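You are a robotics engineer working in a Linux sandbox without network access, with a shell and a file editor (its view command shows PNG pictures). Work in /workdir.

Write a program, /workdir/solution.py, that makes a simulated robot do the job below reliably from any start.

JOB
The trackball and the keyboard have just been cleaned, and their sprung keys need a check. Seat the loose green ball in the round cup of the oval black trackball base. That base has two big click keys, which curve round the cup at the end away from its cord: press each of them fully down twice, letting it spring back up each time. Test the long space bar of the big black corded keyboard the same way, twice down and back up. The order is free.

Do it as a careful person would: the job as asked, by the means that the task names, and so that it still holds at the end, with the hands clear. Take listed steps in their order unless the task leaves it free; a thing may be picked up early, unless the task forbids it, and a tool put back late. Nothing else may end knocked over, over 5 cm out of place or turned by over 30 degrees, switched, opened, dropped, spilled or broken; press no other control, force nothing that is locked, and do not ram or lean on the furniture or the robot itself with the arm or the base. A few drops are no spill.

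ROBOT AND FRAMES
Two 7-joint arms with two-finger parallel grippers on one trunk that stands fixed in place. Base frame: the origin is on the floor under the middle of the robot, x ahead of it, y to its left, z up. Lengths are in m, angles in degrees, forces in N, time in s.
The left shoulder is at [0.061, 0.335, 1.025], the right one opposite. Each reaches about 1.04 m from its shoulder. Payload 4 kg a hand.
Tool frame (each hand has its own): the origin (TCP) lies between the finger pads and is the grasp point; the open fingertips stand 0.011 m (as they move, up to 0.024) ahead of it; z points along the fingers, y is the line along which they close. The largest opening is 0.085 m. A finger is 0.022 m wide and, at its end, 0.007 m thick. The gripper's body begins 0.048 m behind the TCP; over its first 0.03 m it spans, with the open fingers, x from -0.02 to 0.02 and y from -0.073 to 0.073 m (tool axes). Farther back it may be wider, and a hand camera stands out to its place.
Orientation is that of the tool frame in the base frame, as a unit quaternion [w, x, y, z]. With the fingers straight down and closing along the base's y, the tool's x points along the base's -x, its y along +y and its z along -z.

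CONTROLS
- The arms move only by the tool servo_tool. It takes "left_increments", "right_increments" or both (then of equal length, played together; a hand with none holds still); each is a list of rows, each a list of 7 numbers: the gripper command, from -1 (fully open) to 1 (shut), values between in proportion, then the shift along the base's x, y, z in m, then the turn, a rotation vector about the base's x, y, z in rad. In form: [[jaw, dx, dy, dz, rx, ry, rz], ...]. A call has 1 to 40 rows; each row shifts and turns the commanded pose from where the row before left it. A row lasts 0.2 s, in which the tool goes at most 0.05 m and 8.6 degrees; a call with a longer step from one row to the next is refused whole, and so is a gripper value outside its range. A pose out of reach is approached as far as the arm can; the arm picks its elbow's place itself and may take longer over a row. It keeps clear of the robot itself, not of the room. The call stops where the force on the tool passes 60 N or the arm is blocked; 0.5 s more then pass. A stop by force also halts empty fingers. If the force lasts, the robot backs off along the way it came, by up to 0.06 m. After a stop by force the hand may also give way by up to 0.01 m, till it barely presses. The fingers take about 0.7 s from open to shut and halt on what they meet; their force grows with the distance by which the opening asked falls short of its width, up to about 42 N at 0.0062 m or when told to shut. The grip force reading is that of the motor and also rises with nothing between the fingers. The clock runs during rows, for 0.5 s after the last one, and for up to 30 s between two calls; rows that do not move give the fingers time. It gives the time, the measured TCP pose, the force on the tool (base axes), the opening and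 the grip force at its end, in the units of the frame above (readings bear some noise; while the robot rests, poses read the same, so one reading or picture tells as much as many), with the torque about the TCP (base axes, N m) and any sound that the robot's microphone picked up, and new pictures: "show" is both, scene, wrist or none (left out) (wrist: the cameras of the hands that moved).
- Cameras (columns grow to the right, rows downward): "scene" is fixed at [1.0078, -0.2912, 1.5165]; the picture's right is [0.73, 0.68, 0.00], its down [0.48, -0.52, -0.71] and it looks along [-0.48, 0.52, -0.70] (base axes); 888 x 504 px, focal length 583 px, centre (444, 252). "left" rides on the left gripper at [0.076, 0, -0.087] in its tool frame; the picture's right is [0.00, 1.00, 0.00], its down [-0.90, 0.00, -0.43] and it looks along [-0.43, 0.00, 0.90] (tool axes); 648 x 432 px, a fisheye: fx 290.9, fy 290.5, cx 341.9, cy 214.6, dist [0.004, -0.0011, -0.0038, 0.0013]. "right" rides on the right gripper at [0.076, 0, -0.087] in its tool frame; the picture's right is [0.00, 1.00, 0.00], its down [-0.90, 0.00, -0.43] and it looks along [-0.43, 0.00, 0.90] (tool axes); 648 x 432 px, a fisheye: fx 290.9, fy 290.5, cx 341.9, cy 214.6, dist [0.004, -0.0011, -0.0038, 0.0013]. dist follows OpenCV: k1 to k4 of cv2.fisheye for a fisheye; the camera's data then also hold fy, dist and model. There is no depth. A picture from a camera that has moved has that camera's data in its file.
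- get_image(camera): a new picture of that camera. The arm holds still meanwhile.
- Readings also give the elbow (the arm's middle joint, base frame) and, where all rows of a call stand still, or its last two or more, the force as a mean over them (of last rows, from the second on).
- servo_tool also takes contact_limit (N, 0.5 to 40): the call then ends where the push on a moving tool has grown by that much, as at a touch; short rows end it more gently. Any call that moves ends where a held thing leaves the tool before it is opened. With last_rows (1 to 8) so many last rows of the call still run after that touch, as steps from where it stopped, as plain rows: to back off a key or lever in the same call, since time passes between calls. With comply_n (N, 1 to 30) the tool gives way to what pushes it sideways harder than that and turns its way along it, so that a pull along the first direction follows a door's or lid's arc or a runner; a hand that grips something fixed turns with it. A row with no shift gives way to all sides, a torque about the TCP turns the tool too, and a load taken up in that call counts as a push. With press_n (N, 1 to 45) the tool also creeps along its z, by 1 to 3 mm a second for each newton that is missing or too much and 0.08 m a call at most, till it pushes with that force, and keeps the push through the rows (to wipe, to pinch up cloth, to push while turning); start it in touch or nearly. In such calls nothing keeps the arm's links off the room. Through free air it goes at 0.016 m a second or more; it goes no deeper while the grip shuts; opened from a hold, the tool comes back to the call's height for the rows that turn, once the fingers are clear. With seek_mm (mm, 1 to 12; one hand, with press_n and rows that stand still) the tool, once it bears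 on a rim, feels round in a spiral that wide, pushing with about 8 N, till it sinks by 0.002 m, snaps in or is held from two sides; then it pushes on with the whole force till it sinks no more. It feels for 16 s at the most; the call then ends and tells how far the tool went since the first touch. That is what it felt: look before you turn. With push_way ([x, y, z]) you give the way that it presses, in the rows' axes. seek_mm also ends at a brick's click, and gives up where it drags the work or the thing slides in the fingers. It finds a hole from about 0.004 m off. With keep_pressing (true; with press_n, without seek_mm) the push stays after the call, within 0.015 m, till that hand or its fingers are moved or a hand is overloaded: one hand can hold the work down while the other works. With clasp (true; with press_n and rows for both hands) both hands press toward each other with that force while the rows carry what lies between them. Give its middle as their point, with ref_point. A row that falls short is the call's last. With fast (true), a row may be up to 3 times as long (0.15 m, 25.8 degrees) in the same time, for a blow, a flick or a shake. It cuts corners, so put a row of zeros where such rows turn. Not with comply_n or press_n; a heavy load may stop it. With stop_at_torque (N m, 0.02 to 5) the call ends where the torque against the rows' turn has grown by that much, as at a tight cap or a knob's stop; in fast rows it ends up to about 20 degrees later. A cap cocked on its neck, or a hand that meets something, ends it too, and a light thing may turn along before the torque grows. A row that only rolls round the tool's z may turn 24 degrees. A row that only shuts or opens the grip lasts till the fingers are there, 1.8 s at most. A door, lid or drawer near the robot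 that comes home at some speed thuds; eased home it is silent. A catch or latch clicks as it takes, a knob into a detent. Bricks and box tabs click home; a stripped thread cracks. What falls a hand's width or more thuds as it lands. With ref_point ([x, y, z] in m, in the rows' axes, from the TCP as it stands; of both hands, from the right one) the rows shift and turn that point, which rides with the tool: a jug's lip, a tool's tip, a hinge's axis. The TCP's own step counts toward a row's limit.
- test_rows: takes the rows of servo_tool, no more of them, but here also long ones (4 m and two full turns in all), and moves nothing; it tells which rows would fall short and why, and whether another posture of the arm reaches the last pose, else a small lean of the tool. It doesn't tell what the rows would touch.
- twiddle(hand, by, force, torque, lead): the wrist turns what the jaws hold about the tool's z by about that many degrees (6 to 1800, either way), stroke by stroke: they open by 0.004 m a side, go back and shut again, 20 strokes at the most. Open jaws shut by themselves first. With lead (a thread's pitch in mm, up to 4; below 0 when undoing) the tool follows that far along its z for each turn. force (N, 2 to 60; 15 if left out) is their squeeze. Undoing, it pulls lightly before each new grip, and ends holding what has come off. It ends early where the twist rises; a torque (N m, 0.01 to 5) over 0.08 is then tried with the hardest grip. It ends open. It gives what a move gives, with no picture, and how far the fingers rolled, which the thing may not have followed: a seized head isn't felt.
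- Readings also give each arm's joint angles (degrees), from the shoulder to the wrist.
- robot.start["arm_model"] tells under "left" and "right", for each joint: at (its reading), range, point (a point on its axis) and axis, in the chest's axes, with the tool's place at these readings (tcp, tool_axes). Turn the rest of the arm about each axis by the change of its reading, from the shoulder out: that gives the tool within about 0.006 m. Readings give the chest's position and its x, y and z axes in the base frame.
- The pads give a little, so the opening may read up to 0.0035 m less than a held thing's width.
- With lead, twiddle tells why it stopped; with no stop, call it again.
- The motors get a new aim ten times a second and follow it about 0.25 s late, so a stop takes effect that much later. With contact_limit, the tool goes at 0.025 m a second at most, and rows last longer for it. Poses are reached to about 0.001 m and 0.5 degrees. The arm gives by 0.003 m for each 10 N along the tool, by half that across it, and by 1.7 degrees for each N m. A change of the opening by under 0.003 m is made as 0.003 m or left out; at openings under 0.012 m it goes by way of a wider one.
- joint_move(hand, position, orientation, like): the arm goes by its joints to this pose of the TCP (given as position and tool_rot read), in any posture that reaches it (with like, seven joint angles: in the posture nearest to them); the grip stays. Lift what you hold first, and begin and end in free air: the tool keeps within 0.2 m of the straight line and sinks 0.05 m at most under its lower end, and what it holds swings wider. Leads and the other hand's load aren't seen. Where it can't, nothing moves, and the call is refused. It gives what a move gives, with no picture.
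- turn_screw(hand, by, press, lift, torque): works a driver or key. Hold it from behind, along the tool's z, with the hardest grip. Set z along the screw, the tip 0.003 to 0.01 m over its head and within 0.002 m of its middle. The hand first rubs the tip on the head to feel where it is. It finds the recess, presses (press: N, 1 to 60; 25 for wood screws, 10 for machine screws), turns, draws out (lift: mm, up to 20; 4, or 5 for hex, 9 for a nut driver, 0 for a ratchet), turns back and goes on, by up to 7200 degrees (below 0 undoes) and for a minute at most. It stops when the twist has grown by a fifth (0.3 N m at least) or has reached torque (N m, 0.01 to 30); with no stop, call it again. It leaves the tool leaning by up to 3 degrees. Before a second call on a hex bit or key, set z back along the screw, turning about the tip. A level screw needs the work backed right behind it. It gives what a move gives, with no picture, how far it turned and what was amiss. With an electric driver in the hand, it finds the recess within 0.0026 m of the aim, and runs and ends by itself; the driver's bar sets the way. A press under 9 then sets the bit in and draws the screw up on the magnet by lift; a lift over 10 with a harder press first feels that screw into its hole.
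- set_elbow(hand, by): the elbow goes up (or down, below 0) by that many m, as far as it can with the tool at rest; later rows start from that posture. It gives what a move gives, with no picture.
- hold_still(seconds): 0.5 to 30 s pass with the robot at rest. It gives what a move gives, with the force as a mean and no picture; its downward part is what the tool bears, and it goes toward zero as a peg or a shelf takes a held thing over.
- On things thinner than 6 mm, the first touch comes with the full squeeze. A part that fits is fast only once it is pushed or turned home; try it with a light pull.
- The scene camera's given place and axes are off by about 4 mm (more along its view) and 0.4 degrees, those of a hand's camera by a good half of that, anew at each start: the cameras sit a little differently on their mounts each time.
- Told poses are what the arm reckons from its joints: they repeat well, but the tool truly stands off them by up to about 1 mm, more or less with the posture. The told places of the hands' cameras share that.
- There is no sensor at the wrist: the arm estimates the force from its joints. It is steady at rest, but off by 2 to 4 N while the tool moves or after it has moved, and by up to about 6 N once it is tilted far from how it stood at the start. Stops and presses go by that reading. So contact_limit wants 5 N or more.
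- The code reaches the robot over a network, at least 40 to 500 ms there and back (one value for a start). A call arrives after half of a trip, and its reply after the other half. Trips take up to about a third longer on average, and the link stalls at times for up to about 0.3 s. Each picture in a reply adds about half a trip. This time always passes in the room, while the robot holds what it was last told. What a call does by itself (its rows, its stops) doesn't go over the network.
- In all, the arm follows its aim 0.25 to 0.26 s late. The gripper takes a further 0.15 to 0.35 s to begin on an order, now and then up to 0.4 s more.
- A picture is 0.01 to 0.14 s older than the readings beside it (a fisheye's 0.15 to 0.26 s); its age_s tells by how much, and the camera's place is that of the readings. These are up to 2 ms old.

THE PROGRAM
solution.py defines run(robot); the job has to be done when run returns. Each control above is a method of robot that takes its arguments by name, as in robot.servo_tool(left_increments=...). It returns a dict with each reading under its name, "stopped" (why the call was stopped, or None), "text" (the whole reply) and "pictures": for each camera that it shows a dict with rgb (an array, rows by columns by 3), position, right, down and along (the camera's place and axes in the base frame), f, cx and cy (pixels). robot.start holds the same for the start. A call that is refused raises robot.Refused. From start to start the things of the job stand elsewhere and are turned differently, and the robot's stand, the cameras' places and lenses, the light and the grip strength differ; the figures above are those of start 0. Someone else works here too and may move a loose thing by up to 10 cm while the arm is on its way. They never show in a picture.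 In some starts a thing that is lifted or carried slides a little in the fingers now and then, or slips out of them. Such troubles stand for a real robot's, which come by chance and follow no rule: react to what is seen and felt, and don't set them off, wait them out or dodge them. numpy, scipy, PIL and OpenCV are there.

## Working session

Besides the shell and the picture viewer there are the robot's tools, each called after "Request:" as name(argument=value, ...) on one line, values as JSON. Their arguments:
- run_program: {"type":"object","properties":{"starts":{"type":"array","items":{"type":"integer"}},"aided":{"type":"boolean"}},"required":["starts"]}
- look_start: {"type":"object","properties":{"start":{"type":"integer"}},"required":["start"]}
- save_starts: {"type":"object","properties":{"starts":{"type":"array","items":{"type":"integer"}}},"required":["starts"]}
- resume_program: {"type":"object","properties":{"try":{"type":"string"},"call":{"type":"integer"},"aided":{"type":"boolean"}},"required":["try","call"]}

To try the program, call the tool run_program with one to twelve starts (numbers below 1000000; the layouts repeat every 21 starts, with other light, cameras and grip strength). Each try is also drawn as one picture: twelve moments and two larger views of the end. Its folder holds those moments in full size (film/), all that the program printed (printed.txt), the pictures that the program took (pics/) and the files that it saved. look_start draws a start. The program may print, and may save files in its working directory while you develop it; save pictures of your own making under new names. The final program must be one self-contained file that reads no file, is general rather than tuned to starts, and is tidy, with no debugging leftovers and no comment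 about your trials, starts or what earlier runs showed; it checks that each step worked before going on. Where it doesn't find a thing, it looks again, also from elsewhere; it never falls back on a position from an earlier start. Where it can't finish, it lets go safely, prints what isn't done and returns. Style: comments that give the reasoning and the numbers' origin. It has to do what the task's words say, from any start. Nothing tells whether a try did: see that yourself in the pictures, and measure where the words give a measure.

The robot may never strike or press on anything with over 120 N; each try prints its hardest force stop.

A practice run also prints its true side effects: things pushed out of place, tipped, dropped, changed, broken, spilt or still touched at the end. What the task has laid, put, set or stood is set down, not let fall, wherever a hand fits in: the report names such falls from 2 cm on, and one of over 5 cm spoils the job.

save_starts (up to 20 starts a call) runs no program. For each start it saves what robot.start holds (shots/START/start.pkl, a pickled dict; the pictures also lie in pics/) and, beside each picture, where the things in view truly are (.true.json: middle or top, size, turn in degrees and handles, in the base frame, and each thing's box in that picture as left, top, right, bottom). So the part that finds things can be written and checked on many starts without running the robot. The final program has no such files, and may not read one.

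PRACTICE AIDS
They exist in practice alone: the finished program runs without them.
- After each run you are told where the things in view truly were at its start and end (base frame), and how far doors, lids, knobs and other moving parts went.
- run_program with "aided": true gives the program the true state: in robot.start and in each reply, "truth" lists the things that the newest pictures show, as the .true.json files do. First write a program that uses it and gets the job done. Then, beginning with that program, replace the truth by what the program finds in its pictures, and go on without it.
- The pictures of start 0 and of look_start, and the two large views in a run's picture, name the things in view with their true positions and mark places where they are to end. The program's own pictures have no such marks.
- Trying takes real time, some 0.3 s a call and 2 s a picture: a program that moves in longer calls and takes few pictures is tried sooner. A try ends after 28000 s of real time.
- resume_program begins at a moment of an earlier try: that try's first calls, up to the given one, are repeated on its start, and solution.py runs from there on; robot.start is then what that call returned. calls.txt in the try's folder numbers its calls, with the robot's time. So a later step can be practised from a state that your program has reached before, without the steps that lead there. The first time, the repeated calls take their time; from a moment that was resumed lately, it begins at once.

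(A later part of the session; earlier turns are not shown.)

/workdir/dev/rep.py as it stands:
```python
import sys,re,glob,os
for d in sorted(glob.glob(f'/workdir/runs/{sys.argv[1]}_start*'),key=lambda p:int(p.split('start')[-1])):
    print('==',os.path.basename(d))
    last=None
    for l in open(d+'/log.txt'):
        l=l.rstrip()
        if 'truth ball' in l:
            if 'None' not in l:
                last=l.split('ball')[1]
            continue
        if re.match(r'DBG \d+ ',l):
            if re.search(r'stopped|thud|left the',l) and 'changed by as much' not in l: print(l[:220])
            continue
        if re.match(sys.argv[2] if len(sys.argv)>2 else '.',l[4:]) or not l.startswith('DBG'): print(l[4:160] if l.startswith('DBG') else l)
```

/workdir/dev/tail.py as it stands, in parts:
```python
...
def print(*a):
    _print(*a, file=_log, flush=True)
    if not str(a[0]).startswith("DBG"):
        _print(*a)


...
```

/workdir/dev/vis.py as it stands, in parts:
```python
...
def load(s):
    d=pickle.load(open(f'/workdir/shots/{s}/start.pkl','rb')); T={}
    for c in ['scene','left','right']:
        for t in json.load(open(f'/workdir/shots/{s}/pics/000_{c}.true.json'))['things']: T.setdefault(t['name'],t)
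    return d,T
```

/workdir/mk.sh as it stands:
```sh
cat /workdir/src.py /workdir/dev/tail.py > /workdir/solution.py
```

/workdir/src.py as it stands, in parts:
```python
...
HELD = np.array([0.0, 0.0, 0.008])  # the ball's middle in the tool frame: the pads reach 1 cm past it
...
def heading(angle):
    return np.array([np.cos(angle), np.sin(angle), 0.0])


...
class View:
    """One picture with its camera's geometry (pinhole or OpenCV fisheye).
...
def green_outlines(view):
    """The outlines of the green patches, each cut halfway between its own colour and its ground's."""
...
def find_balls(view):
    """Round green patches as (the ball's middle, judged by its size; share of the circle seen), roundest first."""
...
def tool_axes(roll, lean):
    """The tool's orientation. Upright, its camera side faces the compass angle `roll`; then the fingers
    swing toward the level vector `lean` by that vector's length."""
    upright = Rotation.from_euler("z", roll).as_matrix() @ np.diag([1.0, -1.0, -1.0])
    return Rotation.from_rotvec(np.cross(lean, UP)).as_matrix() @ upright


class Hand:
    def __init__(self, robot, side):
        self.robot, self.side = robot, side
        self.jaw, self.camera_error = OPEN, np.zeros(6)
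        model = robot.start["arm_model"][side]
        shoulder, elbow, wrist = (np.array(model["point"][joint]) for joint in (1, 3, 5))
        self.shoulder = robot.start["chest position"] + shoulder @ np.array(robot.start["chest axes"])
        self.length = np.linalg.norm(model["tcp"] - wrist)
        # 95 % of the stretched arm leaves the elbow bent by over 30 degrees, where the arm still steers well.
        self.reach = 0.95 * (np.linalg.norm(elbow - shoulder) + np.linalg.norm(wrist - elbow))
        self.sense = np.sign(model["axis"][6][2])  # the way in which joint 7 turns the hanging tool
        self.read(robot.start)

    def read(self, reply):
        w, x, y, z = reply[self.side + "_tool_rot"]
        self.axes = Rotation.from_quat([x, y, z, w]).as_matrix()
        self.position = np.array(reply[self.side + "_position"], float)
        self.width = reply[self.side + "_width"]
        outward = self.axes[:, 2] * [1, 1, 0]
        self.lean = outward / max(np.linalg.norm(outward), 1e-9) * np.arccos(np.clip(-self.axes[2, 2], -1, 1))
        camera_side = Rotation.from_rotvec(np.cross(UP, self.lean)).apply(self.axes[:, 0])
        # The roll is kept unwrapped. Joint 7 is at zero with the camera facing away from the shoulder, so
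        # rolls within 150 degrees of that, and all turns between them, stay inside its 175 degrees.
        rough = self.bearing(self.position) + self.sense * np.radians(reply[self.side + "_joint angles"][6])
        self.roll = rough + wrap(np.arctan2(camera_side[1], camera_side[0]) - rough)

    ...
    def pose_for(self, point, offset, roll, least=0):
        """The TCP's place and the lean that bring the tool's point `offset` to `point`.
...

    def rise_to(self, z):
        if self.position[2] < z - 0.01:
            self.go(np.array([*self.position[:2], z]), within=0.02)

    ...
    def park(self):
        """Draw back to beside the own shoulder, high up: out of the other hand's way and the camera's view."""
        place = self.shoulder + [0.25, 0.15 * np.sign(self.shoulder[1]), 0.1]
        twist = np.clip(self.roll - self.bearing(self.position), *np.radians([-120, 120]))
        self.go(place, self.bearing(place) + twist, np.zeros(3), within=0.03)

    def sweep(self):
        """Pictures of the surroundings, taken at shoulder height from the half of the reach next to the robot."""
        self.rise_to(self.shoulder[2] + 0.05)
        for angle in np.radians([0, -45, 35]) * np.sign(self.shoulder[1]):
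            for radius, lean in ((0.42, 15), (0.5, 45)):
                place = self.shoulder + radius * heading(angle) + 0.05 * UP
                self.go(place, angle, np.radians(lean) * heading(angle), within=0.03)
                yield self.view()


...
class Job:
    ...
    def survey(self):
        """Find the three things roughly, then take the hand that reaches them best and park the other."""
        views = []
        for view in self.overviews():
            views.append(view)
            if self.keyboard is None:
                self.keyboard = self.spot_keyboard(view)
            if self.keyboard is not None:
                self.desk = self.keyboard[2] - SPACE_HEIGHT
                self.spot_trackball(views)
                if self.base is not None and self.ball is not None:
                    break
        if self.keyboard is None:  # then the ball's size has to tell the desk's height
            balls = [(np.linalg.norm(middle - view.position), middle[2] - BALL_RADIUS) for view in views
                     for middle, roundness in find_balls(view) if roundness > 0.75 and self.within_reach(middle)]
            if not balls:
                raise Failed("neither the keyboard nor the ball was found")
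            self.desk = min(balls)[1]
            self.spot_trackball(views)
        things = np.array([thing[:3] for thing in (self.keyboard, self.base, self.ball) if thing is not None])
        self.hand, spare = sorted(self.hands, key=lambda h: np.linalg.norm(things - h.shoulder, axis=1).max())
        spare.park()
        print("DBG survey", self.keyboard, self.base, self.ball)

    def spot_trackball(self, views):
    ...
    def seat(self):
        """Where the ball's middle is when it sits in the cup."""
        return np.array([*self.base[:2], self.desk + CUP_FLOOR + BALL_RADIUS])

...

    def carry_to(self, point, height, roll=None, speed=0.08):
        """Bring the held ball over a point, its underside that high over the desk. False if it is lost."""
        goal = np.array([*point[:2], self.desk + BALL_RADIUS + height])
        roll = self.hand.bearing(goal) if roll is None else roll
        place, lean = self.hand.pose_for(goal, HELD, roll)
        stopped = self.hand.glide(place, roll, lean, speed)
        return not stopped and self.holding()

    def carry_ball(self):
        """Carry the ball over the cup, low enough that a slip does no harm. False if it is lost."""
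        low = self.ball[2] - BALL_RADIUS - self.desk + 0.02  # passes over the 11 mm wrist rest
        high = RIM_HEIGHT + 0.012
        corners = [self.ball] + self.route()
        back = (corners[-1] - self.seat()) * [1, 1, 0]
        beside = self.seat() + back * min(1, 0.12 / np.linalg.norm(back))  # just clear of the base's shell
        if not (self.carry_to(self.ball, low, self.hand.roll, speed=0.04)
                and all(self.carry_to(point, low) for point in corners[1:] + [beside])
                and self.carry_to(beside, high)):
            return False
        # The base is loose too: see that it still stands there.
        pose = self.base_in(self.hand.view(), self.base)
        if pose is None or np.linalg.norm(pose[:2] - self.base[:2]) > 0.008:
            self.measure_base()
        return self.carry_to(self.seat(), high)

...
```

```bash
cd /workdir && python3 - <<'EOF'
s=open('src.py').read()
s=s.replace('''        self.sense = np.sign(model["axis"][6][2])  # the way in which joint 7 turns the hanging tool
''','''        self.senses = np.sign(np.array(model["axis"])[:, 2])  # the way in which an upright joint turns
''')
s=s.replace('''self.bearing(self.position) + self.sense * np.radians(''','''self.bearing(self.position) + self.senses[6] * np.radians(''')
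s=s.replace('''    def rise_to(self, z):
''','''    def untwist(self):
        """Put the elbow up and the rolling joints near zero. From other postures they run into their stops."""
        bearing = self.bearing(self.position)
        x, y, z, w = Rotation.from_matrix(tool_axes(bearing, np.zeros(3))).as_quat().tolist()
        plain = [float(self.senses[0] * np.degrees(bearing)), 30, 0, 90, 0, 60, 0]
        try:
            self.read(self.robot.joint_move(hand=self.side, position=self.position.tolist(),
                                            orientation=[w, x, y, z], like=plain))
        except self.robot.Refused as trouble:
            print(f"the {self.side} arm keeps its posture: {trouble}")

    def rise_to(self, z):
''')
s=s.replace('''        self.rise_to(self.shoulder[2] + 0.05)
        for angle''','''        self.rise_to(self.shoulder[2] + 0.05)
        self.untwist()
        for angle''')
s=s.replace('''        spare.park()
        print("DBG survey"''','''        spare.park()
        self.hand.untwist()
        print("DBG survey"''')
s=s.replace('''    def carry_to(self, point, height, roll=None, speed=0.08):''','''    def carry_to(self, point, height, roll=None, speed=0.08, least=0):''')
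s=s.replace('''        place, lean = self.hand.pose_for(goal, HELD, roll)
        stopped''','''        place, lean = self.hand.pose_for(goal, HELD, roll, least)
        stopped''')
s=s.replace('''                and self.carry_to(beside, high)):
            return False
        # The base is loose too: see that it still stands there.
''','''                and self.carry_to(beside, high) and self.carry_to(lookout, high, least=30)):
            return False
''')
s=s.replace('''  # just clear of the base's shell
''','''  # just clear of the base's shell
        # The base is loose too. From 0.1 m short of it, leaning by 30 degrees, the camera sees it past the ball.
        lookout = self.seat() - 0.1 * heading(self.hand.bearing(self.seat()))
''')
open('src.py','w').write(s)
EOF
grep -n "lookout" -B3 -A3 src.py | sed -n 1,40p; sh mk.sh
```

```text
838-        back = (corners[-1] - self.seat()) * [1, 1, 0]
839-        beside = self.seat() + back * min(1, 0.12 / np.linalg.norm(back))  # just clear of the base's shell
840-        # The base is loose too. From 0.1 m short of it, leaning by 30 degrees, the camera sees it past the ball.
841:        lookout = self.seat() - 0.1 * heading(self.hand.bearing(self.seat()))
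842-        if not (self.carry_to(self.ball, low, self.hand.roll, speed=0.04)
843-                and all(self.carry_to(point, low) for point in corners[1:] + [beside])
844:                and self.carry_to(beside, high) and self.carry_to(lookout, high, least=30)):
845-            return False
846-        pose = self.base_in(self.hand.view(), self.base)
847-        if pose is None or np.linalg.norm(pose[:2] - self.base[:2]) > 0.008:
```

Request:
run_program(starts=[7,13,20,11,16,18], aided=true)

```text
start 7: the program ran to its end; ended at 139 s after 66 calls; force stops 0; side effects: none; picture: runs/017_start7/film.png
truly, at the start (base frame, m): trackball ball middle [0.502, 0.323, 0.791], turned 29.0 degrees; trackball cup top [0.923, 0.172, 0.775], turned -45.0 degrees; right click key middle [0.913, 0.127, 0.783], slid to -0.0 (shut 0.0, open 0.001); left click key middle [0.877, 0.173, 0.783], slid to -0.0 (shut 0.0, open 0.001); space key middle [0.522, 0.43, 0.788], slid to -0.0 (shut 0.0, open 0.004); alt key middle [0.473, 0.482, 0.788], slid to -0.0 (shut 0.0, open 0.004); letter v key middle [0.521, 0.459, 0.789], slid to -0.0 (shut 0.0, open 0.004); letter b key middle [0.534, 0.445, 0.789], slid to -0.0 (shut 0.0, open 0.004); letter c key middle [0.508, 0.473, 0.789], slid to -0.0 (shut 0.0, open 0.004); letter n key middle [0.548, 0.431, 0.789], slid to -0.0 (shut 0.0, open 0.004); system key middle [0.457, 0.5, 0.788], slid to -0.0 (shut 0.0, open 0.004); letter x key middle [0.495, 0.487, 0.789], slid to -0.0 (shut 0.0, open 0.004); letter m key middle [0.561, 0.418, 0.789], slid to -0.0 (shut 0.0, open 0.004); second alt key middle [0.571, 0.379, 0.788], slid to -0.0 (shut 0.0, open 0.004); letter z key middle [0.482, 0.501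, 0.789], slid to -0.0 (shut 0.0, open 0.004); comma key middle [0.574, 0.404, 0.789], slid to -0.0 (shut 0.0, open 0.004)
truly, at the end (base frame, m): trackball ball middle [0.922, 0.172, 0.802], turned 16.0 degrees; trackball cup top [0.923, 0.172, 0.775], turned -45.0 degrees; right click key middle [0.913, 0.127, 0.783], slid to -0.0 (shut 0.0, open 0.001); left click key middle [0.877, 0.173, 0.783], slid to -0.0 (shut 0.0, open 0.001); space key middle [0.522, 0.43, 0.788], slid to -0.0 (shut 0.0, open 0.004); control key middle [0.44, 0.517, 0.788], slid to -0.0 (shut 0.0, open 0.004); system key middle [0.457, 0.5, 0.788], slid to -0.0 (shut 0.0, open 0.004); shift key middle [0.461, 0.523, 0.789], slid to -0.0 (shut 0.0, open 0.004); alt key middle [0.473, 0.482, 0.788], slid to -0.0 (shut 0.0, open 0.004); caps key middle [0.471, 0.54, 0.79], slid to -0.0 (shut 0.0, open 0.004); letter z key middle [0.482, 0.501, 0.789], slid to -0.0 (shut 0.0, open 0.004); letter a key middle [0.489, 0.521, 0.79], slid to -0.0 (shut 0.0, open 0.004); letter x key middle [0.495, 0.487, 0.789], slid to -0.0 (shut 0.0, open 0.004); tab key middle [0.483, 0.555, 0.791], slid to -0.0 (shut 0.0, open 0.004); letter s key middle [0.502, 0.507, 0.79], slid to -0.0 (shut 0.0, open 0.004); letter q key middle [0.5, 0.537, 0.791], slid to -0.0 (shut 0.0, open 0.004)
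truly, parts that move: right click key slides from 0 (shut) to 1 (open) mm: -0 at the start, -0 to -0 on the way, -0 at the end; left click key slides from 0 (shut) to 1 (open) mm: -0 at the start, -0 to -0 on the way, -0 at the end; space key slides from 0 (shut) to 4 (open) mm: -0 at the start, -0 to -0 on the way, -0 at the end; alt key slides from 0 (shut) to 4 (open) mm: -0 at the start, -0 to -0 on the way, -0 at the end; letter v key slides from 0 (shut) to 4 (open) mm: -0 at the start, -0 to -0 on the way, -0 at the end; letter b key slides from 0 (shut) to 4 (open) mm: -0 at the start, -0 to -0 on the way, -0 at the end; letter c key slides from 0 (shut) to 4 (open) mm: -0 at the start, -0 to -0 on the way, -0 at the end; letter n key slides from 0 (shut) to 4 (open) mm: -0 at the start, -0 to -0 on the way, -0 at the end
done: space bar pressed twice
done: left click key pressed twice
done: right click key pressed twice
done: ball seated
done: hands clear

start 13: the program ran to its end; ended at 140 s after 67 calls; force stops 0; side effects: none; picture: runs/017_start13/film.png
truly, at the start (base frame, m): trackball ball middle [0.325, 0.54, 0.791], turned 169.0 degrees; trackball cup top [0.888, 0.137, 0.775], turned -45.0 degrees; right click key middle [0.877, 0.091, 0.783], slid to -0.0 (shut 0.0, open 0.001); left click key middle [0.841, 0.138, 0.783], slid to -0.0 (shut 0.0, open 0.001); space key middle [0.487, 0.395, 0.788], slid to -0.0 (shut 0.0, open 0.004); letter b key middle [0.499, 0.41, 0.789], slid to -0.0 (shut 0.0, open 0.004); letter n key middle [0.512, 0.396, 0.789], slid to -0.0 (shut 0.0, open 0.004); letter v key middle [0.486, 0.424, 0.789], slid to -0.0 (shut 0.0, open 0.004); letter m key middle [0.525, 0.382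, 0.789], slid to -0.0 (shut 0.0, open 0.004); second alt key middle [0.536, 0.343, 0.788], slid to -0.0 (shut 0.0, open 0.004); letter c key middle [0.473, 0.438, 0.789], slid to -0.0 (shut 0.0, open 0.004); alt key middle [0.438, 0.447, 0.788], slid to -0.0 (shut 0.0, open 0.004); comma key middle [0.538, 0.368, 0.789], slid to -0.0 (shut 0.0, open 0.004); letter h key middle [0.519, 0.416, 0.79], slid to -0.0 (shut 0.0, open 0.004); letter x key middle [0.46, 0.451, 0.789], slid to -0.0 (shut 0.0, open 0.004); letter g key middle [0.506, 0.43, 0.79], slid to -0.0 (shut 0.0, open 0.004)
truly, at the end (base frame, m): trackball ball middle [0.889, 0.137, 0.802], turned 128.0 degrees; trackball cup top [0.888, 0.137, 0.775], turned -45.0 degrees; right click key middle [0.878, 0.092, 0.783], slid to -0.0 (shut 0.0, open 0.001); left click key middle [0.842, 0.138, 0.783], slid to -0.0 (shut 0.0, open 0.001); space key middle [0.487, 0.395, 0.788], slid to -0.0 (shut 0.0, open 0.004); control key middle [0.405, 0.481, 0.788], slid to -0.0 (shut 0.0, open 0.004); system key middle [0.421, 0.464, 0.788], slid to -0.0 (shut 0.0, open 0.004); shift key middle [0.425, 0.488, 0.789], slid to -0.0 (shut 0.0, open 0.004); caps key middle [0.436, 0.504, 0.79], slid to -0.0 (shut 0.0, open 0.004); alt key middle [0.438, 0.447, 0.788], slid to -0.0 (shut 0.0, open 0.004); letter z key middle [0.447, 0.465, 0.789], slid to -0.0 (shut 0.0, open 0.004); tab key middle [0.448, 0.519, 0.791], slid to -0.0 (shut 0.0, open 0.004); letter a key middle [0.454, 0.485, 0.79], slid to -0.0 (shut 0.0, open 0.004); letter q key middle [0.465, 0.502, 0.791], slid to -0.0 (shut 0.0, open 0.004); letter x key middle [0.46, 0.451, 0.789], slid to -0.0 (shut 0.0, open 0.004); backtick key middle [0.459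, 0.536, 0.792], slid to -0.0 (shut 0.0, open 0.004)
truly, parts that move: right click key slides from 0 (shut) to 1 (open) mm: -0 at the start, -0 to -0 on the way, -0 at the end; left click key slides from 0 (shut) to 1 (open) mm: -0 at the start, -0 to -0 on the way, -0 at the end; space key slides from 0 (shut) to 4 (open) mm: -0 at the start, -0 to -0 on the way, -0 at the end; letter b key slides from 0 (shut) to 4 (open) mm: -0 at the start, -0 to -0 on the way, -0 at the end; letter n key slides from 0 (shut) to 4 (open) mm: -0 at the start, -0 to -0 on the way, -0 at the end; letter v key slides from 0 (shut) to 4 (open) mm: -0 at the start, -0 to -0 on the way, -0 at the end; letter m key slides from 0 (shut) to 4 (open) mm: -0 at the start, -0 to -0 on the way, -0 at the end; second alt key slides from 0 (shut) to 4 (open) mm: -0 at the start, -0 to -0 on the way, -0 at the end
done: space bar pressed twice
done: left click key pressed twice
done: right click key pressed twice
done: ball seated
done: hands clear

start 20: the program ran to its end; ended at 139 s after 66 calls; force stops 0; side effects: none; picture: runs/017_start20/film.png
truly, at the start (base frame, m): trackball ball middle [0.514, 0.251, 0.791], turned -171.0 degrees; trackball cup top [0.888, 0.136, 0.775], turned -45.0 degrees; right click key middle [0.878, 0.091, 0.783], slid to -0.0 (shut 0.0, open 0.001); left click key middle [0.842, 0.137, 0.783], slid to -0.0 (shut 0.0, open 0.001); space key middle [0.487, 0.395, 0.788], slid to -0.0 (shut 0.0, open 0.004); second alt key middle [0.536, 0.343, 0.788], slid to -0.0 (shut 0.0, open 0.004); comma key middle [0.539, 0.368, 0.789], slid to -0.0 (shut 0.0, open 0.004); dot key middle [0.552, 0.354, 0.789], slid to -0.0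 (shut 0.0, open 0.004); letter m key middle [0.525, 0.382, 0.789], slid to -0.0 (shut 0.0, open 0.004); letter l key middle [0.559, 0.375, 0.79], slid to -0.0 (shut 0.0, open 0.004); function key middle [0.553, 0.326, 0.788], slid to -0.0 (shut 0.0, open 0.004); slash key middle [0.565, 0.341, 0.789], slid to -0.0 (shut 0.0, open 0.004); letter k key middle [0.546, 0.388, 0.79], slid to -0.0 (shut 0.0, open 0.004); semicolon key middle [0.572, 0.361, 0.79], slid to -0.0 (shut 0.0, open 0.004); letter n key middle [0.512, 0.396, 0.789], slid to -0.0 (shut 0.0, open 0.004); letter j key middle [0.533, 0.402, 0.79], slid to -0.0 (shut 0.0, open 0.004)
truly, at the end (base frame, m): trackball ball middle [0.889, 0.136, 0.802], turned 145.0 degrees; trackball cup top [0.888, 0.136, 0.775], turned -45.0 degrees; right click key middle [0.878, 0.091, 0.783], slid to -0.0 (shut 0.0, open 0.001); left click key middle [0.842, 0.137, 0.783], slid to -0.0 (shut 0.0, open 0.001); space key middle [0.487, 0.395, 0.788], slid to -0.0 (shut 0.0, open 0.004); control key middle [0.405, 0.481, 0.788], slid to -0.0 (shut 0.0, open 0.004); shift key middle [0.426, 0.487, 0.789], slid to -0.0 (shut 0.0, open 0.004); system key middle [0.421, 0.464, 0.788], slid to -0.0 (shut 0.0, open 0.004); caps key middle [0.436, 0.504, 0.79], slid to -0.0 (shut 0.0, open 0.004); alt key middle [0.438, 0.447, 0.788], slid to -0.0 (shut 0.0, open 0.004); tab key middle [0.448, 0.519, 0.791], slid to -0.0 (shut 0.0, open 0.004); letter z key middle [0.447, 0.465, 0.789], slid to -0.0 (shut 0.0, open 0.004); letter a key middle [0.454, 0.485, 0.79], slid to -0.0 (shut 0.0, open 0.004); backtick key middle [0.459, 0.536, 0.792], slid to -0.0 (shut 0.0, open 0.004); letter q key middle [0.465, 0.502, 0.791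], slid to -0.0 (shut 0.0, open 0.004); letter x key middle [0.46, 0.451, 0.789], slid to -0.0 (shut 0.0, open 0.004)
truly, parts that move: right click key slides from 0 (shut) to 1 (open) mm: -0 at the start, -0 to -0 on the way, -0 at the end; left click key slides from 0 (shut) to 1 (open) mm: -0 at the start, -0 to -0 on the way, -0 at the end; space key slides from 0 (shut) to 4 (open) mm: -0 at the start, -0 to -0 on the way, -0 at the end; second alt key slides from 0 (shut) to 4 (open) mm: -0 at the start, -0 to -0 on the way, -0 at the end; comma key slides from 0 (shut) to 4 (open) mm: -0 at the start, -0 to -0 on the way, -0 at the end; dot key slides from 0 (shut) to 4 (open) mm: -0 at the start, -0 to -0 on the way, -0 at the end; letter m key slides from 0 (shut) to 4 (open) mm: -0 at the start, -0 to -0 on the way, -0 at the end; letter l key slides from 0 (shut) to 4 (open) mm: -0 at the start, -0 to -0 on the way, -0 at the end
done: space bar pressed twice
done: left click key pressed twice
done: right click key pressed twice
done: ball seated
done: hands clear

start 11: the program ran to its end; ended at 141 s after 66 calls; force stops 0; side effects: none; picture: runs/017_start11/film.png
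truly, at the start (base frame, m): trackball ball middle [0.426, 0.334, 0.791], turned -119.0 degrees; trackball cup top [0.888, 0.136, 0.775], turned -45.0 degrees; right click key middle [0.878, 0.091, 0.783], slid to -0.0 (shut 0.0, open 0.001); left click key middle [0.842, 0.137, 0.783], slid to -0.0 (shut 0.0, open 0.001); space key middle [0.487, 0.395, 0.788], slid to -0.0 (shut 0.0, open 0.004); letter b key middle [0.499, 0.41, 0.789], slid to -0.0 (shut 0.0, open 0.004); letter n key middle [0.512, 0.396, 0.789], slid to -0.0 (shut 0.0, open 0.004); letter v key middle [0.486, 0.424, 0.789], slid to -0.0 (shut 0.0, open 0.004); letter m key middle [0.525, 0.382, 0.789], slid to -0.0 (shut 0.0, open 0.004); letter c key middle [0.473, 0.437, 0.789], slid to -0.0 (shut 0.0, open 0.004); letter h key middle [0.52, 0.416, 0.79], slid to -0.0 (shut 0.0, open 0.004); letter g key middle [0.507, 0.43, 0.79], slid to -0.0 (shut 0.0, open 0.004); letter j key middle [0.533, 0.402, 0.79], slid to -0.0 (shut 0.0, open 0.004); comma key middle [0.539, 0.368, 0.789], slid to -0.0 (shut 0.0, open 0.004); letter f key middle [0.493, 0.444, 0.79], slid to -0.0 (shut 0.0, open 0.004); second alt key middle [0.536, 0.343, 0.788], slid to -0.0 (shut 0.0, open 0.004)
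truly, at the end (base frame, m): trackball ball middle [0.887, 0.136, 0.802], turned -139.0 degrees; trackball cup top [0.888, 0.136, 0.775], turned -45.0 degrees; right click key middle [0.878, 0.091, 0.783], slid to -0.0 (shut 0.0, open 0.001); left click key middle [0.842, 0.137, 0.783], slid to -0.0 (shut 0.0, open 0.001); space key middle [0.487, 0.395, 0.788], slid to -0.0 (shut 0.0, open 0.004); control key middle [0.405, 0.481, 0.788], slid to -0.0 (shut 0.0, open 0.004); shift key middle [0.426, 0.487, 0.789], slid to -0.0 (shut 0.0, open 0.004); system key middle [0.421, 0.464, 0.788], slid to -0.0 (shut 0.0, open 0.004); caps key middle [0.436, 0.504, 0.79], slid to -0.0 (shut 0.0, open 0.004); alt key middle [0.438, 0.447, 0.788], slid to -0.0 (shut 0.0, open 0.004); tab key middle [0.448, 0.519, 0.791], slid to -0.0 (shut 0.0, open 0.004); letter z key middle [0.447, 0.465, 0.789], slid to -0.0 (shut 0.0, open 0.004); letter a key middle [0.454, 0.485, 0.79], slid to -0.0 (shut 0.0, open 0.004); backtick key middle [0.459, 0.536, 0.792], slid to -0.0 (shut 0.0, open 0.004); letter q key middle [0.465, 0.502, 0.791], slid to -0.0 (shut 0.0, open 0.004); letter x key middle [0.46, 0.451, 0.789], slid to -0.0 (shut 0.0, open 0.004)
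truly, parts that move: right click key slides from 0 (shut) to 1 (open) mm: -0 at the start, -0 to -0 on the way, -0 at the end; left click key slides from 0 (shut) to 1 (open) mm: -0 at the start, -0 to -0 on the way, -0 at the end; space key slides from 0 (shut) to 4 (open) mm: -0 at the start, -0 to -0 on the way, -0 at the end; letter b key slides from 0 (shut) to 4 (open) mm: -0 at the start, -0 to -0 on the way, -0 at the end; letter n key slides from 0 (shut) to 4 (open) mm: -0 at the start, -0 to -0 on the way, -0 at the end; letter v key slides from 0 (shut) to 4 (open) mm: -0 at the start, -0 to -0 on the way, -0 at the end; letter m key slides from 0 (shut) to 4 (open) mm: -0 at the start, -0 to -0 on the way, -0 at the end; letter c key slides from 0 (shut) to 4 (open) mm: -0 at the start, -0 to -0 on the way, -0 at the end
done: space bar pressed twice
done: left click key pressed twice
done: right click key pressed twice
done: ball seated
done: hands clear

start 16: the program ran to its end; ended at 148 s after 67 calls; force stops 0; side effects: none; picture: runs/017_start16/film.png
truly, at the start (base frame, m): trackball ball middle [0.499, -0.166, 0.791], turned -68.0 degrees; trackball cup top [0.674, -0.532, 0.775], turned -90.0 degrees; right click key middle [0.635, -0.556, 0.783], slid to -0.0 (shut 0.0, open 0.001); left click key middle [0.642, -0.498, 0.783], slid to -0.0 (shut 0.0, open 0.001); space key middle [0.574, -0.065, 0.788], slid to -0.0 (shut 0.0, open 0.004); alt key middle [0.575, 0.006, 0.788], slid to -0.0 (shut 0.0, open 0.004); system key middle [0.576, 0.03, 0.788], slid to -0.0 (shut 0.0, open 0.004); wrist rest middle [0.533, -0.516, 0.769], turned -97.0 degrees; letter v key middle [0.593, -0.044, 0.789], slid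 to -0.0 (shut 0.0, open 0.004); letter c key middle [0.594, -0.025, 0.789], slid to -0.0 (shut 0.0, open 0.004); letter b key middle [0.593, -0.063, 0.789], slid to -0.0 (shut 0.0, open 0.004); letter x key middle [0.594, -0.006, 0.789], slid to -0.0 (shut 0.0, open 0.004); control key middle [0.577, 0.054, 0.788], slid to -0.0 (shut 0.0, open 0.004); letter n key middle [0.592, -0.082, 0.789], slid to -0.0 (shut 0.0, open 0.004); second alt key middle [0.572, -0.137, 0.788], slid to -0.0 (shut 0.0, open 0.004); letter z key middle [0.595, 0.013, 0.789], slid to -0.0 (shut 0.0, open 0.004)
truly, at the end (base frame, m): trackball ball middle [0.675, -0.531, 0.802], turned -94.0 degrees; trackball cup top [0.674, -0.532, 0.775], turned -90.0 degrees; right click key middle [0.635, -0.556, 0.783], slid to -0.0 (shut 0.0, open 0.001); left click key middle [0.642, -0.498, 0.783], slid to -0.0 (shut 0.0, open 0.001); space key middle [0.574, -0.065, 0.788], slid to -0.0 (shut 0.0, open 0.004); memory key middle [0.428, 0.504, 0.721], slid to -0.0 (shut 0.0, open 0.001); preset four key middle [0.428, 0.519, 0.721], slid to -0.0 (shut 0.0, open 0.001); preset three key middle [0.428, 0.535, 0.721], slid to -0.0 (shut 0.0, open 0.001); wrist rest middle [0.533, -0.516, 0.769], turned -97.0 degrees; preset two key middle [0.428, 0.55, 0.721], slid to -0.0 (shut 0.0, open 0.001); preset one key middle [0.428, 0.566, 0.721], slid to -0.0 (shut 0.0, open 0.001); desk down key middle [0.428, 0.581, 0.721], slid to -0.0 (shut 0.0, open 0.001); desk up key middle [0.428, 0.597, 0.721], slid to -0.0 (shut 0.0, open 0.001); silver laptop lid middle [0.096, -0.782, 0.877], turned to 106.0 degrees (shut 0.0, open 125.0); keypad enter key middle [0.576, -0.354, 0.788], slid to -0.0 (shut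 0.0, open 0.004)
truly, parts that move: right click key slides from 0 (shut) to 1 (open) mm: -0 at the start, -0 to -0 on the way, -0 at the end; left click key slides from 0 (shut) to 1 (open) mm: -0 at the start, -0 to -0 on the way, -0 at the end; space key slides from 0 (shut) to 4 (open) mm: -0 at the start, -0 to -0 on the way, -0 at the end; alt key slides from 0 (shut) to 4 (open) mm: -0 at the start, -0 to -0 on the way, -0 at the end; system key slides from 0 (shut) to 4 (open) mm: -0 at the start, -0 to -0 on the way, -0 at the end; letter v key slides from 0 (shut) to 4 (open) mm: -0 at the start, -0 to -0 on the way, -0 at the end; letter c key slides from 0 (shut) to 4 (open) mm: -0 at the start, -0 to -0 on the way, -0 at the end; letter b key slides from 0 (shut) to 4 (open) mm: -0 at the start, -0 to -0 on the way, -0 at the end
done: space bar pressed twice
done: left click key pressed twice
done: right click key pressed twice
done: ball seated
done: hands clear

start 18: the program ran to its end; ended at 158 s after 67 calls; force stops 0; side effects: none; picture: runs/017_start18/film.png
truly, at the start (base frame, m): trackball ball middle [0.499, 0.078, 0.791], turned 71.0 degrees; trackball cup top [0.674, -0.531, 0.775], turned -90.0 degrees; right click key middle [0.635, -0.556, 0.783], slid to -0.0 (shut 0.0, open 0.001); left click key middle [0.642, -0.498, 0.783], slid to -0.0 (shut 0.0, open 0.001); space key middle [0.574, -0.065, 0.788], slid to -0.0 (shut 0.0, open 0.004); letter b key middle [0.593, -0.063, 0.789], slid to -0.0 (shut 0.0, open 0.004); letter n key middle [0.592, -0.082, 0.789], slid to -0.0 (shut 0.0, open 0.004); letter v key middle [0.593, -0.044, 0.789], slid to -0.0 (shut 0.0, open 0.004); letter m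 key middle [0.592, -0.101, 0.789], slid to -0.0 (shut 0.0, open 0.004); letter c key middle [0.594, -0.025, 0.789], slid to -0.0 (shut 0.0, open 0.004); letter h key middle [0.612, -0.073, 0.79], slid to -0.0 (shut 0.0, open 0.004); letter g key middle [0.612, -0.054, 0.79], slid to -0.0 (shut 0.0, open 0.004); letter j key middle [0.611, -0.092, 0.79], slid to -0.0 (shut 0.0, open 0.004); letter f key middle [0.613, -0.035, 0.79], slid to -0.0 (shut 0.0, open 0.004); comma key middle [0.591, -0.12, 0.789], slid to -0.0 (shut 0.0, open 0.004); letter x key middle [0.594, -0.006, 0.789], slid to -0.0 (shut 0.0, open 0.004)
truly, at the end (base frame, m): trackball ball middle [0.674, -0.532, 0.802], turned 30.0 degrees; trackball cup top [0.674, -0.531, 0.775], turned -90.0 degrees; right click key middle [0.635, -0.556, 0.783], slid to -0.0 (shut 0.0, open 0.001); left click key middle [0.642, -0.498, 0.783], slid to -0.0 (shut 0.0, open 0.001); space key middle [0.574, -0.065, 0.788], slid to -0.0 (shut 0.0, open 0.004); memory key middle [0.428, 0.504, 0.721], slid to -0.0 (shut 0.0, open 0.001); preset four key middle [0.428, 0.519, 0.721], slid to -0.0 (shut 0.0, open 0.001); preset three key middle [0.428, 0.535, 0.721], slid to -0.0 (shut 0.0, open 0.001); wrist rest middle [0.533, -0.516, 0.769], turned -97.0 degrees; preset two key middle [0.428, 0.55, 0.721], slid to -0.0 (shut 0.0, open 0.001); preset one key middle [0.428, 0.566, 0.721], slid to -0.0 (shut 0.0, open 0.001); desk down key middle [0.428, 0.581, 0.721], slid to -0.0 (shut 0.0, open 0.001); desk up key middle [0.428, 0.597, 0.721], slid to -0.0 (shut 0.0, open 0.001); silver laptop lid middle [0.096, -0.782, 0.877], turned to 106.0 degrees (shut 0.0, open 125.0)
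truly, parts that move: right click key slides from 0 (shut) to 1 (open) mm: -0 at the start, -0 to -0 on the way, -0 at the end; left click key slides from 0 (shut) to 1 (open) mm: -0 at the start, -0 to -0 on the way, -0 at the end; space key slides from 0 (shut) to 4 (open) mm: -0 at the start, -0 to -0 on the way, -0 at the end; letter b key slides from 0 (shut) to 4 (open) mm: -0 at the start, -0 to -0 on the way, -0 at the end; letter n key slides from 0 (shut) to 4 (open) mm: -0 at the start, -0 to -0 on the way, -0 at the end; letter v key slides from 0 (shut) to 4 (open) mm: -0 at the start, -0 to -0 on the way, -0 at the end; letter m key slides from 0 (shut) to 4 (open) mm: -0 at the start, -0 to -0 on the way, -0 at the end; letter c key slides from 0 (shut) to 4 (open) mm: -0 at the start, -0 to -0 on the way, -0 at the end
done: space bar pressed twice
done: left click key pressed twice
done: right click key pressed twice
done: ball seated
done: hands clear
```

```bash
cd /workdir && python3 dev/rep.py 017 'base|held|press|lost|ball|seated' | grep -v "^done" | cut -c1-120; grep -h joint runs/017_start7/log.txt runs/017_start13/log.txt runs/017_start20/log.txt
```

```text
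== 017_start7
press None click True 4.2
press None click True 4.1
base [0.9215 0.1722 0.7635 0.6812] 0.30583342832048344 0.5816983991549284
press None click True 6.1
press None click True 6.4
base [0.9221 0.1725 0.7635 0.6933] 0.3178742913296115 0.6170821661092193
press None click True 0.4
press None click True -0.1
ball [0.5012 0.3232 0.791 ] [0.5015 0.3231 0.791 ]
base [0.9215 0.1726 0.7635 0.6824] 0.33388824260030436 0.6413471472867608
held [-0.0094 -0.0034  0.0231]
seated [-0.0019  0.0005  0.0063] [-0.0011  0.0003  0.    ]
== 017_start11
press None click True 4.2
press None click True 3.9
base [0.8871 0.1373 0.7633 0.6718] 0.2874895634379647 0.6165065565665183
press None click True 5.7
press None click True 5.6
base [0.8865 0.1371 0.7633 0.6583] 0.32570193374437406 0.6359152889051002
press None click, click True 1.5
press None click True 1.0
ball [0.4244 0.3339 0.7908] [0.4246 0.3341 0.7908]
base [0.8865 0.1368 0.7633 0.6882] 0.30947311170102815 0.6202456017172536
held [0.0007 0.0012 0.0106]
seated [-0.0013 -0.0004  0.0049] [-0.0008 -0.0006  0.    ]
== 017_start13
press None click True 3.6
press None click True 3.7
base [0.8885 0.1378 0.7638 0.695 ] 0.2997842920118348 0.6313886378992095
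press None click True 4.9
press None click True 4.8
base [0.8885 0.1384 0.7638 0.6566] 0.3032314992910708 0.6565629134119635
press None click True 0.7
press None click True 0.5
ball [0.326  0.5421 0.7913] [0.3261 0.5416 0.7913]
base [0.8875 0.1381 0.7638 0.6576] 0.31421870836796234 0.5980932908266363
held [-0.0005 -0.0007  0.0076]
seated [-0.0006 -0.0004  0.0079] [ 0.0002 -0.0005  0.    ]
== 017_start16
press None click True 2.8
press None click True 2.5
base [ 0.6747 -0.5324  0.7641  6.1675] 0.30730381655105665 0.6387532491161924
press None click True 3.7
press None click True 3.5
base [ 0.6736 -0.5315  0.7641  6.1383] 0.30055652409039463 0.6446635918935323
press None click True 3.0
press None click True 3.7
ball [ 0.4993 -0.1651  0.7916] [ 0.5001 -0.1663  0.7916]
base [ 0.6727 -0.5315  0.7641  6.1635] 0.3040874090056551 0.644323681741853
held [-0.0016  0.0004  0.0093]
seated [0.0009 0.0007 0.0065] [0.0007 0.0009 0.    ]
== 017_start18
press None click True -0.5
press None click True -0.5
base [ 0.6736 -0.5322  0.763   6.1261] 0.25561886533463635 0.5278946546029966
press None click True 3.3
press None click True 2.9
base [ 0.6737 -0.5324  0.763   6.1336] 0.24611221618088705 0.510428013049523
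press None click True 3.2
press None click True 3.4
ball [0.4996 0.0781 0.7905] [0.4997 0.0776 0.7905]
base [ 0.6731 -0.5313  0.763   6.1619] 0.24535590505956176 0.5215397949228383
held [-0.0036  0.0004  0.0137]
seated [0.0001 0.0001 0.0057] [-0.0001  0.0002  0.    ]
== 017_start20
press None click True 3.7
press None click True 3.8
base [0.8891 0.1373 0.7641 0.6704] 0.32445637196128063 0.6638620285499948
press None click True 6.1
press None click True 5.3
base [0.8888 0.1376 0.7641 0.6518] 0.3247072638710982 0.658433092924114
press None click True 0.3
press None click True -0.1
ball [0.5144 0.2517 0.7916] [0.5148 0.2513 0.7916]
base [0.8879 0.1368 0.7641 0.683 ] 0.3494094979752045 0.6726064308046218
held [-0.0001 -0.0005  0.0086]
seated [-0.0008 -0.0009  0.0066] [-0.0002 -0.0011  0.    ]
DBG 2 joint 13.5 l [0.4155 0.3506 1.1027] 0.0853 [2.3, 2.5, 3.0] [-1  6  3 90  0 84  0]  
DBG 2 joint 12.5 l [0.4281 0.3352 1.0865] 0.0851 [1.6, -1.8, 0.2] [-11   8 -12  90   2  82  -2]  
DBG 2 joint 13.2 l [0.5233 0.3459 1.0009] 0.0852 [-0.7, 0.7, 0.0] [-2 23 -1 85  0 71  0]  
```

```bash
cd /workdir && for s in 7 18; do echo == $s; sed -n '/^DBG ball/,$p' runs/017_start$s/log.txt | grep -v None$ | cut -c1-150 | head -42; done
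```

```text
== 7
DBG ball [0.5012 0.3232 0.791 ] [0.5015 0.3231 0.791 ]
DBG 45 servo 106.2 l [0.5019 0.3236 0.7986] 0.0849 [1.7, 2.5, 1.9] [  1  37   0 106   0  37  -5]  
DBG    truth ball [0.502, 0.323, 0.791]
DBG 46 servo 108.3 l [0.5021 0.323  0.7994] 0.0549 [1.5, 2.8, 1.4] [  1  37   0 106   0  37  -5]  
DBG    truth ball [0.502, 0.323, 0.791]
DBG 47 servo 109.5 l [0.5016 0.3231 0.8187] 0.0549 [1.4, 0.9, -0.2] [  1  35   0 105   0  40  -5]  
DBG    truth ball [0.501, 0.323, 0.81]
DBG 48 servo 113.7 l [0.7157 0.1356 0.8174] 0.0549 [1.1, 0.9, 0.4] [15 65 -3 40  3 76 -1]  
DBG    truth ball [0.715, 0.136, 0.809]
DBG 49 servo 115.5 l [0.8022 0.1526 0.8187] 0.0549 [2.8, 1.8, -1.0] [13 67 -3 36  3 64 -1]  
DBG    truth ball [0.804, 0.152, 0.811]
DBG 50 servo 116.5 l [0.8019 0.1509 0.8473] 0.0549 [3.0, 1.7, -0.9] [13 65 -3 36  3 66 -1]  
DBG    truth ball [0.803, 0.151, 0.839]
DBG 51 servo 117.9 l [0.8195 0.1918 0.8459] 0.0549 [2.4, 3.1, 0.5] [10 55 -2 65  3 30 -3]  
DBG    truth ball [0.824, 0.191, 0.839]
DBG 53 get_image {'camera': 'left'} None 
DBG    truth ball [0.824, 0.191, 0.839]
DBG base [0.9215 0.1726 0.7635 0.6824] 0.33388824260030436 0.6413471472867608
DBG 54 servo 121.7 l [0.9173 0.1737 0.8446] 0.0549 [0.4, 1.7, 1.1] [ 9 69 -3 34  2 43 -1]  
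DBG    truth ball [0.922, 0.173, 0.837]
DBG 56 get_image {'camera': 'left'} None 
DBG    truth ball [0.922, 0.173, 0.838]
DBG held [-0.0094 -0.0034  0.0231]
DBG 57 servo 124.1 l [0.9182 0.1729 0.8514] 0.0549 [0.7, 1.0, -0.1] [10 69 -2 33  3 44 -1]  
DBG    truth ball [0.922, 0.172, 0.844]
DBG place [0.917  0.1734 0.8264]
DBG 58 servo 127.7 l [0.9175 0.1729 0.8222] 0.0549 [3.5, 3.5, -0.3] [10 71 -2 35  3 41 -1]  
DBG    truth ball [0.922, 0.172, 0.815]
DBG set down [0.9175 0.1729 0.8222]
DBG 59 servo 128.4 l [0.9176 0.1732 0.8236] 0.0549 [3.2, 3.9, -0.1] [10 71 -2 34  3 41 -1]  
DBG    truth ball [0.922, 0.172, 0.817]
DBG 60 servo 129.8 l [0.9177 0.1736 0.8238] 0.0673 [1.9, 4.0, 1.7] [10 70 -2 35  3 40 -1]  
DBG    truth ball [0.922, 0.172, 0.802]
DBG 61 servo 130.8 l [0.9178 0.173  0.8748] 0.0673 [1.3, 2.6, 1.3] [10 68 -2 32  3 46 -1]  
DBG    truth ball [0.922, 0.172, 0.802]
DBG 62 servo 132.2 l [0.9174 0.1731 0.8739] 0.0853 [2.3, 3.3, 1.8] [10 68 -2 32  3 46 -1]  
DBG    truth ball [0.922, 0.172, 0.802]
DBG 63 servo 133.4 l [0.8635 0.1835 0.8887] 0.0853 [3.2, 0.4, 2.9] [ 9 63 -3 35  2 56 -1]  
DBG    truth ball [0.922, 0.172, 0.802]
DBG 65 get_image {'camera': 'left'} None 
DBG    truth ball [0.922, 0.172, 0.802]
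DBG seated [-0.0019  0.0005  0.0063] [-0.0011  0.0003  0.    ]
== 18
DBG ball [0.4996 0.0781 0.7905] [0.4997 0.0776 0.7905]
DBG 46 servo 118.3 r [0.4996 0.0765 0.7982] 0.0848 [-1.0, 0.0, 1.4] [ 36  54 -13  70  13  58 -28]  
DBG    truth ball [0.499, 0.078, 0.791]
DBG 47 servo 120.7 r [0.4994 0.077  0.7988] 0.0548 [-0.8, -0.2, 0.9] [ 36  54 -13  70  13  58 -28]  
DBG    truth ball [0.499, 0.077, 0.791]
DBG 48 servo 122.2 r [0.5    0.0779 0.8186] 0.0548 [-0.7, -1.4, -3.9] [ 36  52 -14  69  12  60 -28]  
DBG    truth ball [0.5, 0.078, 0.811]
DBG 49 servo 129.2 r [ 0.503  -0.4119  0.8177] 0.0548 [-1.5, 0.3, -0.6] [-16  36  -8 103   7  41  -5]  
DBG    truth ball [0.503, -0.412, 0.81]
DBG 50 servo 131.3 r [ 0.5749 -0.4635  0.818 ] 0.0548 [-2.3, -0.8, -2.1] [-19  44  -7  86   7  50  -5]  
DBG    truth ball [0.575, -0.463, 0.81]
DBG 51 servo 132.6 r [ 0.5764 -0.4637  0.8478] 0.0548 [-1.8, -0.2, -3.1] [-19  42  -8  84   6  54  -4]  
DBG    truth ball [0.576, -0.463, 0.84]
DBG 52 servo 134.5 r [ 0.5744 -0.5     0.8447] 0.0548 [-0.7, -0.9, -1.9] [-20  32  -2 116  10   2  -8]  
DBG    truth ball [0.578, -0.501, 0.833]
DBG 54 get_image {'camera': 'right'} None 
DBG    truth ball [0.578, -0.501, 0.833]
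DBG base [ 0.6731 -0.5313  0.763   6.1619] 0.24535590505956176 0.5215397949228383
DBG 55 servo 139.4 r [ 0.6736 -0.5325  0.8468] 0.0548 [-2.5, -0.3, -1.6] [-21  56  -7  54   6  70  -3]  
DBG    truth ball [0.671, -0.532, 0.836]
DBG 57 get_image {'camera': 'right'} None 
DBG    truth ball [0.671, -0.532, 0.836]
DBG held [-0.0036  0.0004  0.0137]
DBG 58 servo 142.4 r [ 0.677  -0.5334  0.8399] 0.0548 [-3.0, -0.3, -0.7] [-21  57  -7  52   6  71  -2]  
DBG    truth ball [0.674, -0.532, 0.829]
DBG place [ 0.6771 -0.5335  0.8152]
DBG 59 servo 146.3 r [ 0.6777 -0.5333  0.8158] 0.0548 [-1.0, -0.1, 2.2] [-21  59  -6  54   6  68  -3] stopped in row 15 (right hand): the force on the
DBG    truth ball [0.674, -0.532, 0.805]
DBG set down [ 0.6777 -0.5333  0.8158]
DBG 60 servo 147.4 r [ 0.6772 -0.5334  0.8175] 0.0548 [-1.5, 0.2, -0.2] [-21  59  -7  54   6  68  -3]  
DBG    truth ball [0.674, -0.532, 0.807]
DBG 61 servo 149.1 r [ 0.6774 -0.5334  0.8177] 0.0677 [-1.7, 0.2, 0.9] [-21  59  -7  54   6  68  -3]  
DBG    truth ball [0.674, -0.532, 0.802]
DBG 62 servo 150.3 r [ 0.6765 -0.533   0.8726] 0.0677 [-1.3, -1.0, -1.4] [-21  56  -7  50   6  75  -2]  
DBG    truth ball [0.674, -0.532, 0.802]
DBG 63 servo 152.1 r [ 0.6767 -0.5333  0.8725] 0.0851 [-1.4, -0.9, -1.2] [-21  56  -7  50   6  75  -2]  
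DBG    truth ball [0.674, -0.532, 0.802]
DBG 64 servo 153.6 r [ 0.6319 -0.5186  0.8976] 0.0851 [-0.3, -2.2, -1.8] [-22  37  -7  84   7  44  -5]  
DBG    truth ball [0.674, -0.532, 0.802]
DBG 66 get_image {'camera': 'right'} None 
DBG    truth ball [0.674, -0.532, 0.802]
DBG seated [0.0001 0.0001 0.0057] [-0.0001  0.0002  0.    ]
```

```bash
cd /workdir && cat > dev/held.py <<'EOF'
import sys,pickle,re,glob,numpy as np,cv2
sys.path.insert(0,'/workdir')
import src as S
np.set_printoptions(precision=4,suppress=True,linewidth=200)
ims=[]
for d in sorted(sum([glob.glob(f'/workdir/runs/{r}_start*') for r in sys.argv[1:]],[])):
    L=open(d+'/log.txt').read().splitlines()
    pics=pickle.load(open(d+'/pics.pkl','rb'))
    # the picture before 'place'
    for i,l in enumerate(L):
        if l.startswith('DBG place'):
            n=[int(x.split()[1]) for x in L[:i] if 'get_image' in x][-1]
            p=[p for k,c,p in pics if k==n][0]
            v=S.View(p)
            im=np.ascontiguousarray(p['rgb']).copy()
            for o in S.green_outlines(v):
                im[o[:,1],o[:,0]]=(255,0,0)
            r=[]
            for m,rd in S.find_balls(v):
                loc=(m-v.position)@v.axes.T
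                r.append((loc,round(rd,2)))
            print(d.split('/')[-1],n,r)
            cv2.putText(im,d.split('/')[-1],(10,30),0,0.8,(255,255,0),2)
            ims.append(im)
while len(ims)%3: ims.append(ims[0]*0)
m=np.vstack([np.hstack(ims[i:i+3]) for i in range(0,len(ims),3)])
cv2.imwrite('/workdir/dev/a.png',m[:,:,::-1])
EOF
python3 dev/held.py 017
```

```text
017_start11 56 [(array([0.0011, 0.0228, 0.121 ]), np.float64(0.7))]
017_start13 57 [(array([-0.0014,  0.0256,  0.1186]), np.float64(0.76))]
017_start16 57 [(array([-0.0013,  0.0302,  0.1217]), np.float64(0.6))]
017_start18 57 [(array([-0.0004,  0.0278,  0.1291]), np.float64(0.56))]
017_start20 56 [(array([0.0006, 0.0284, 0.12  ]), np.float64(0.66))]
017_start7 56 [(array([-0.003 ,  0.0289,  0.1372]), np.float64(0.37))]
```

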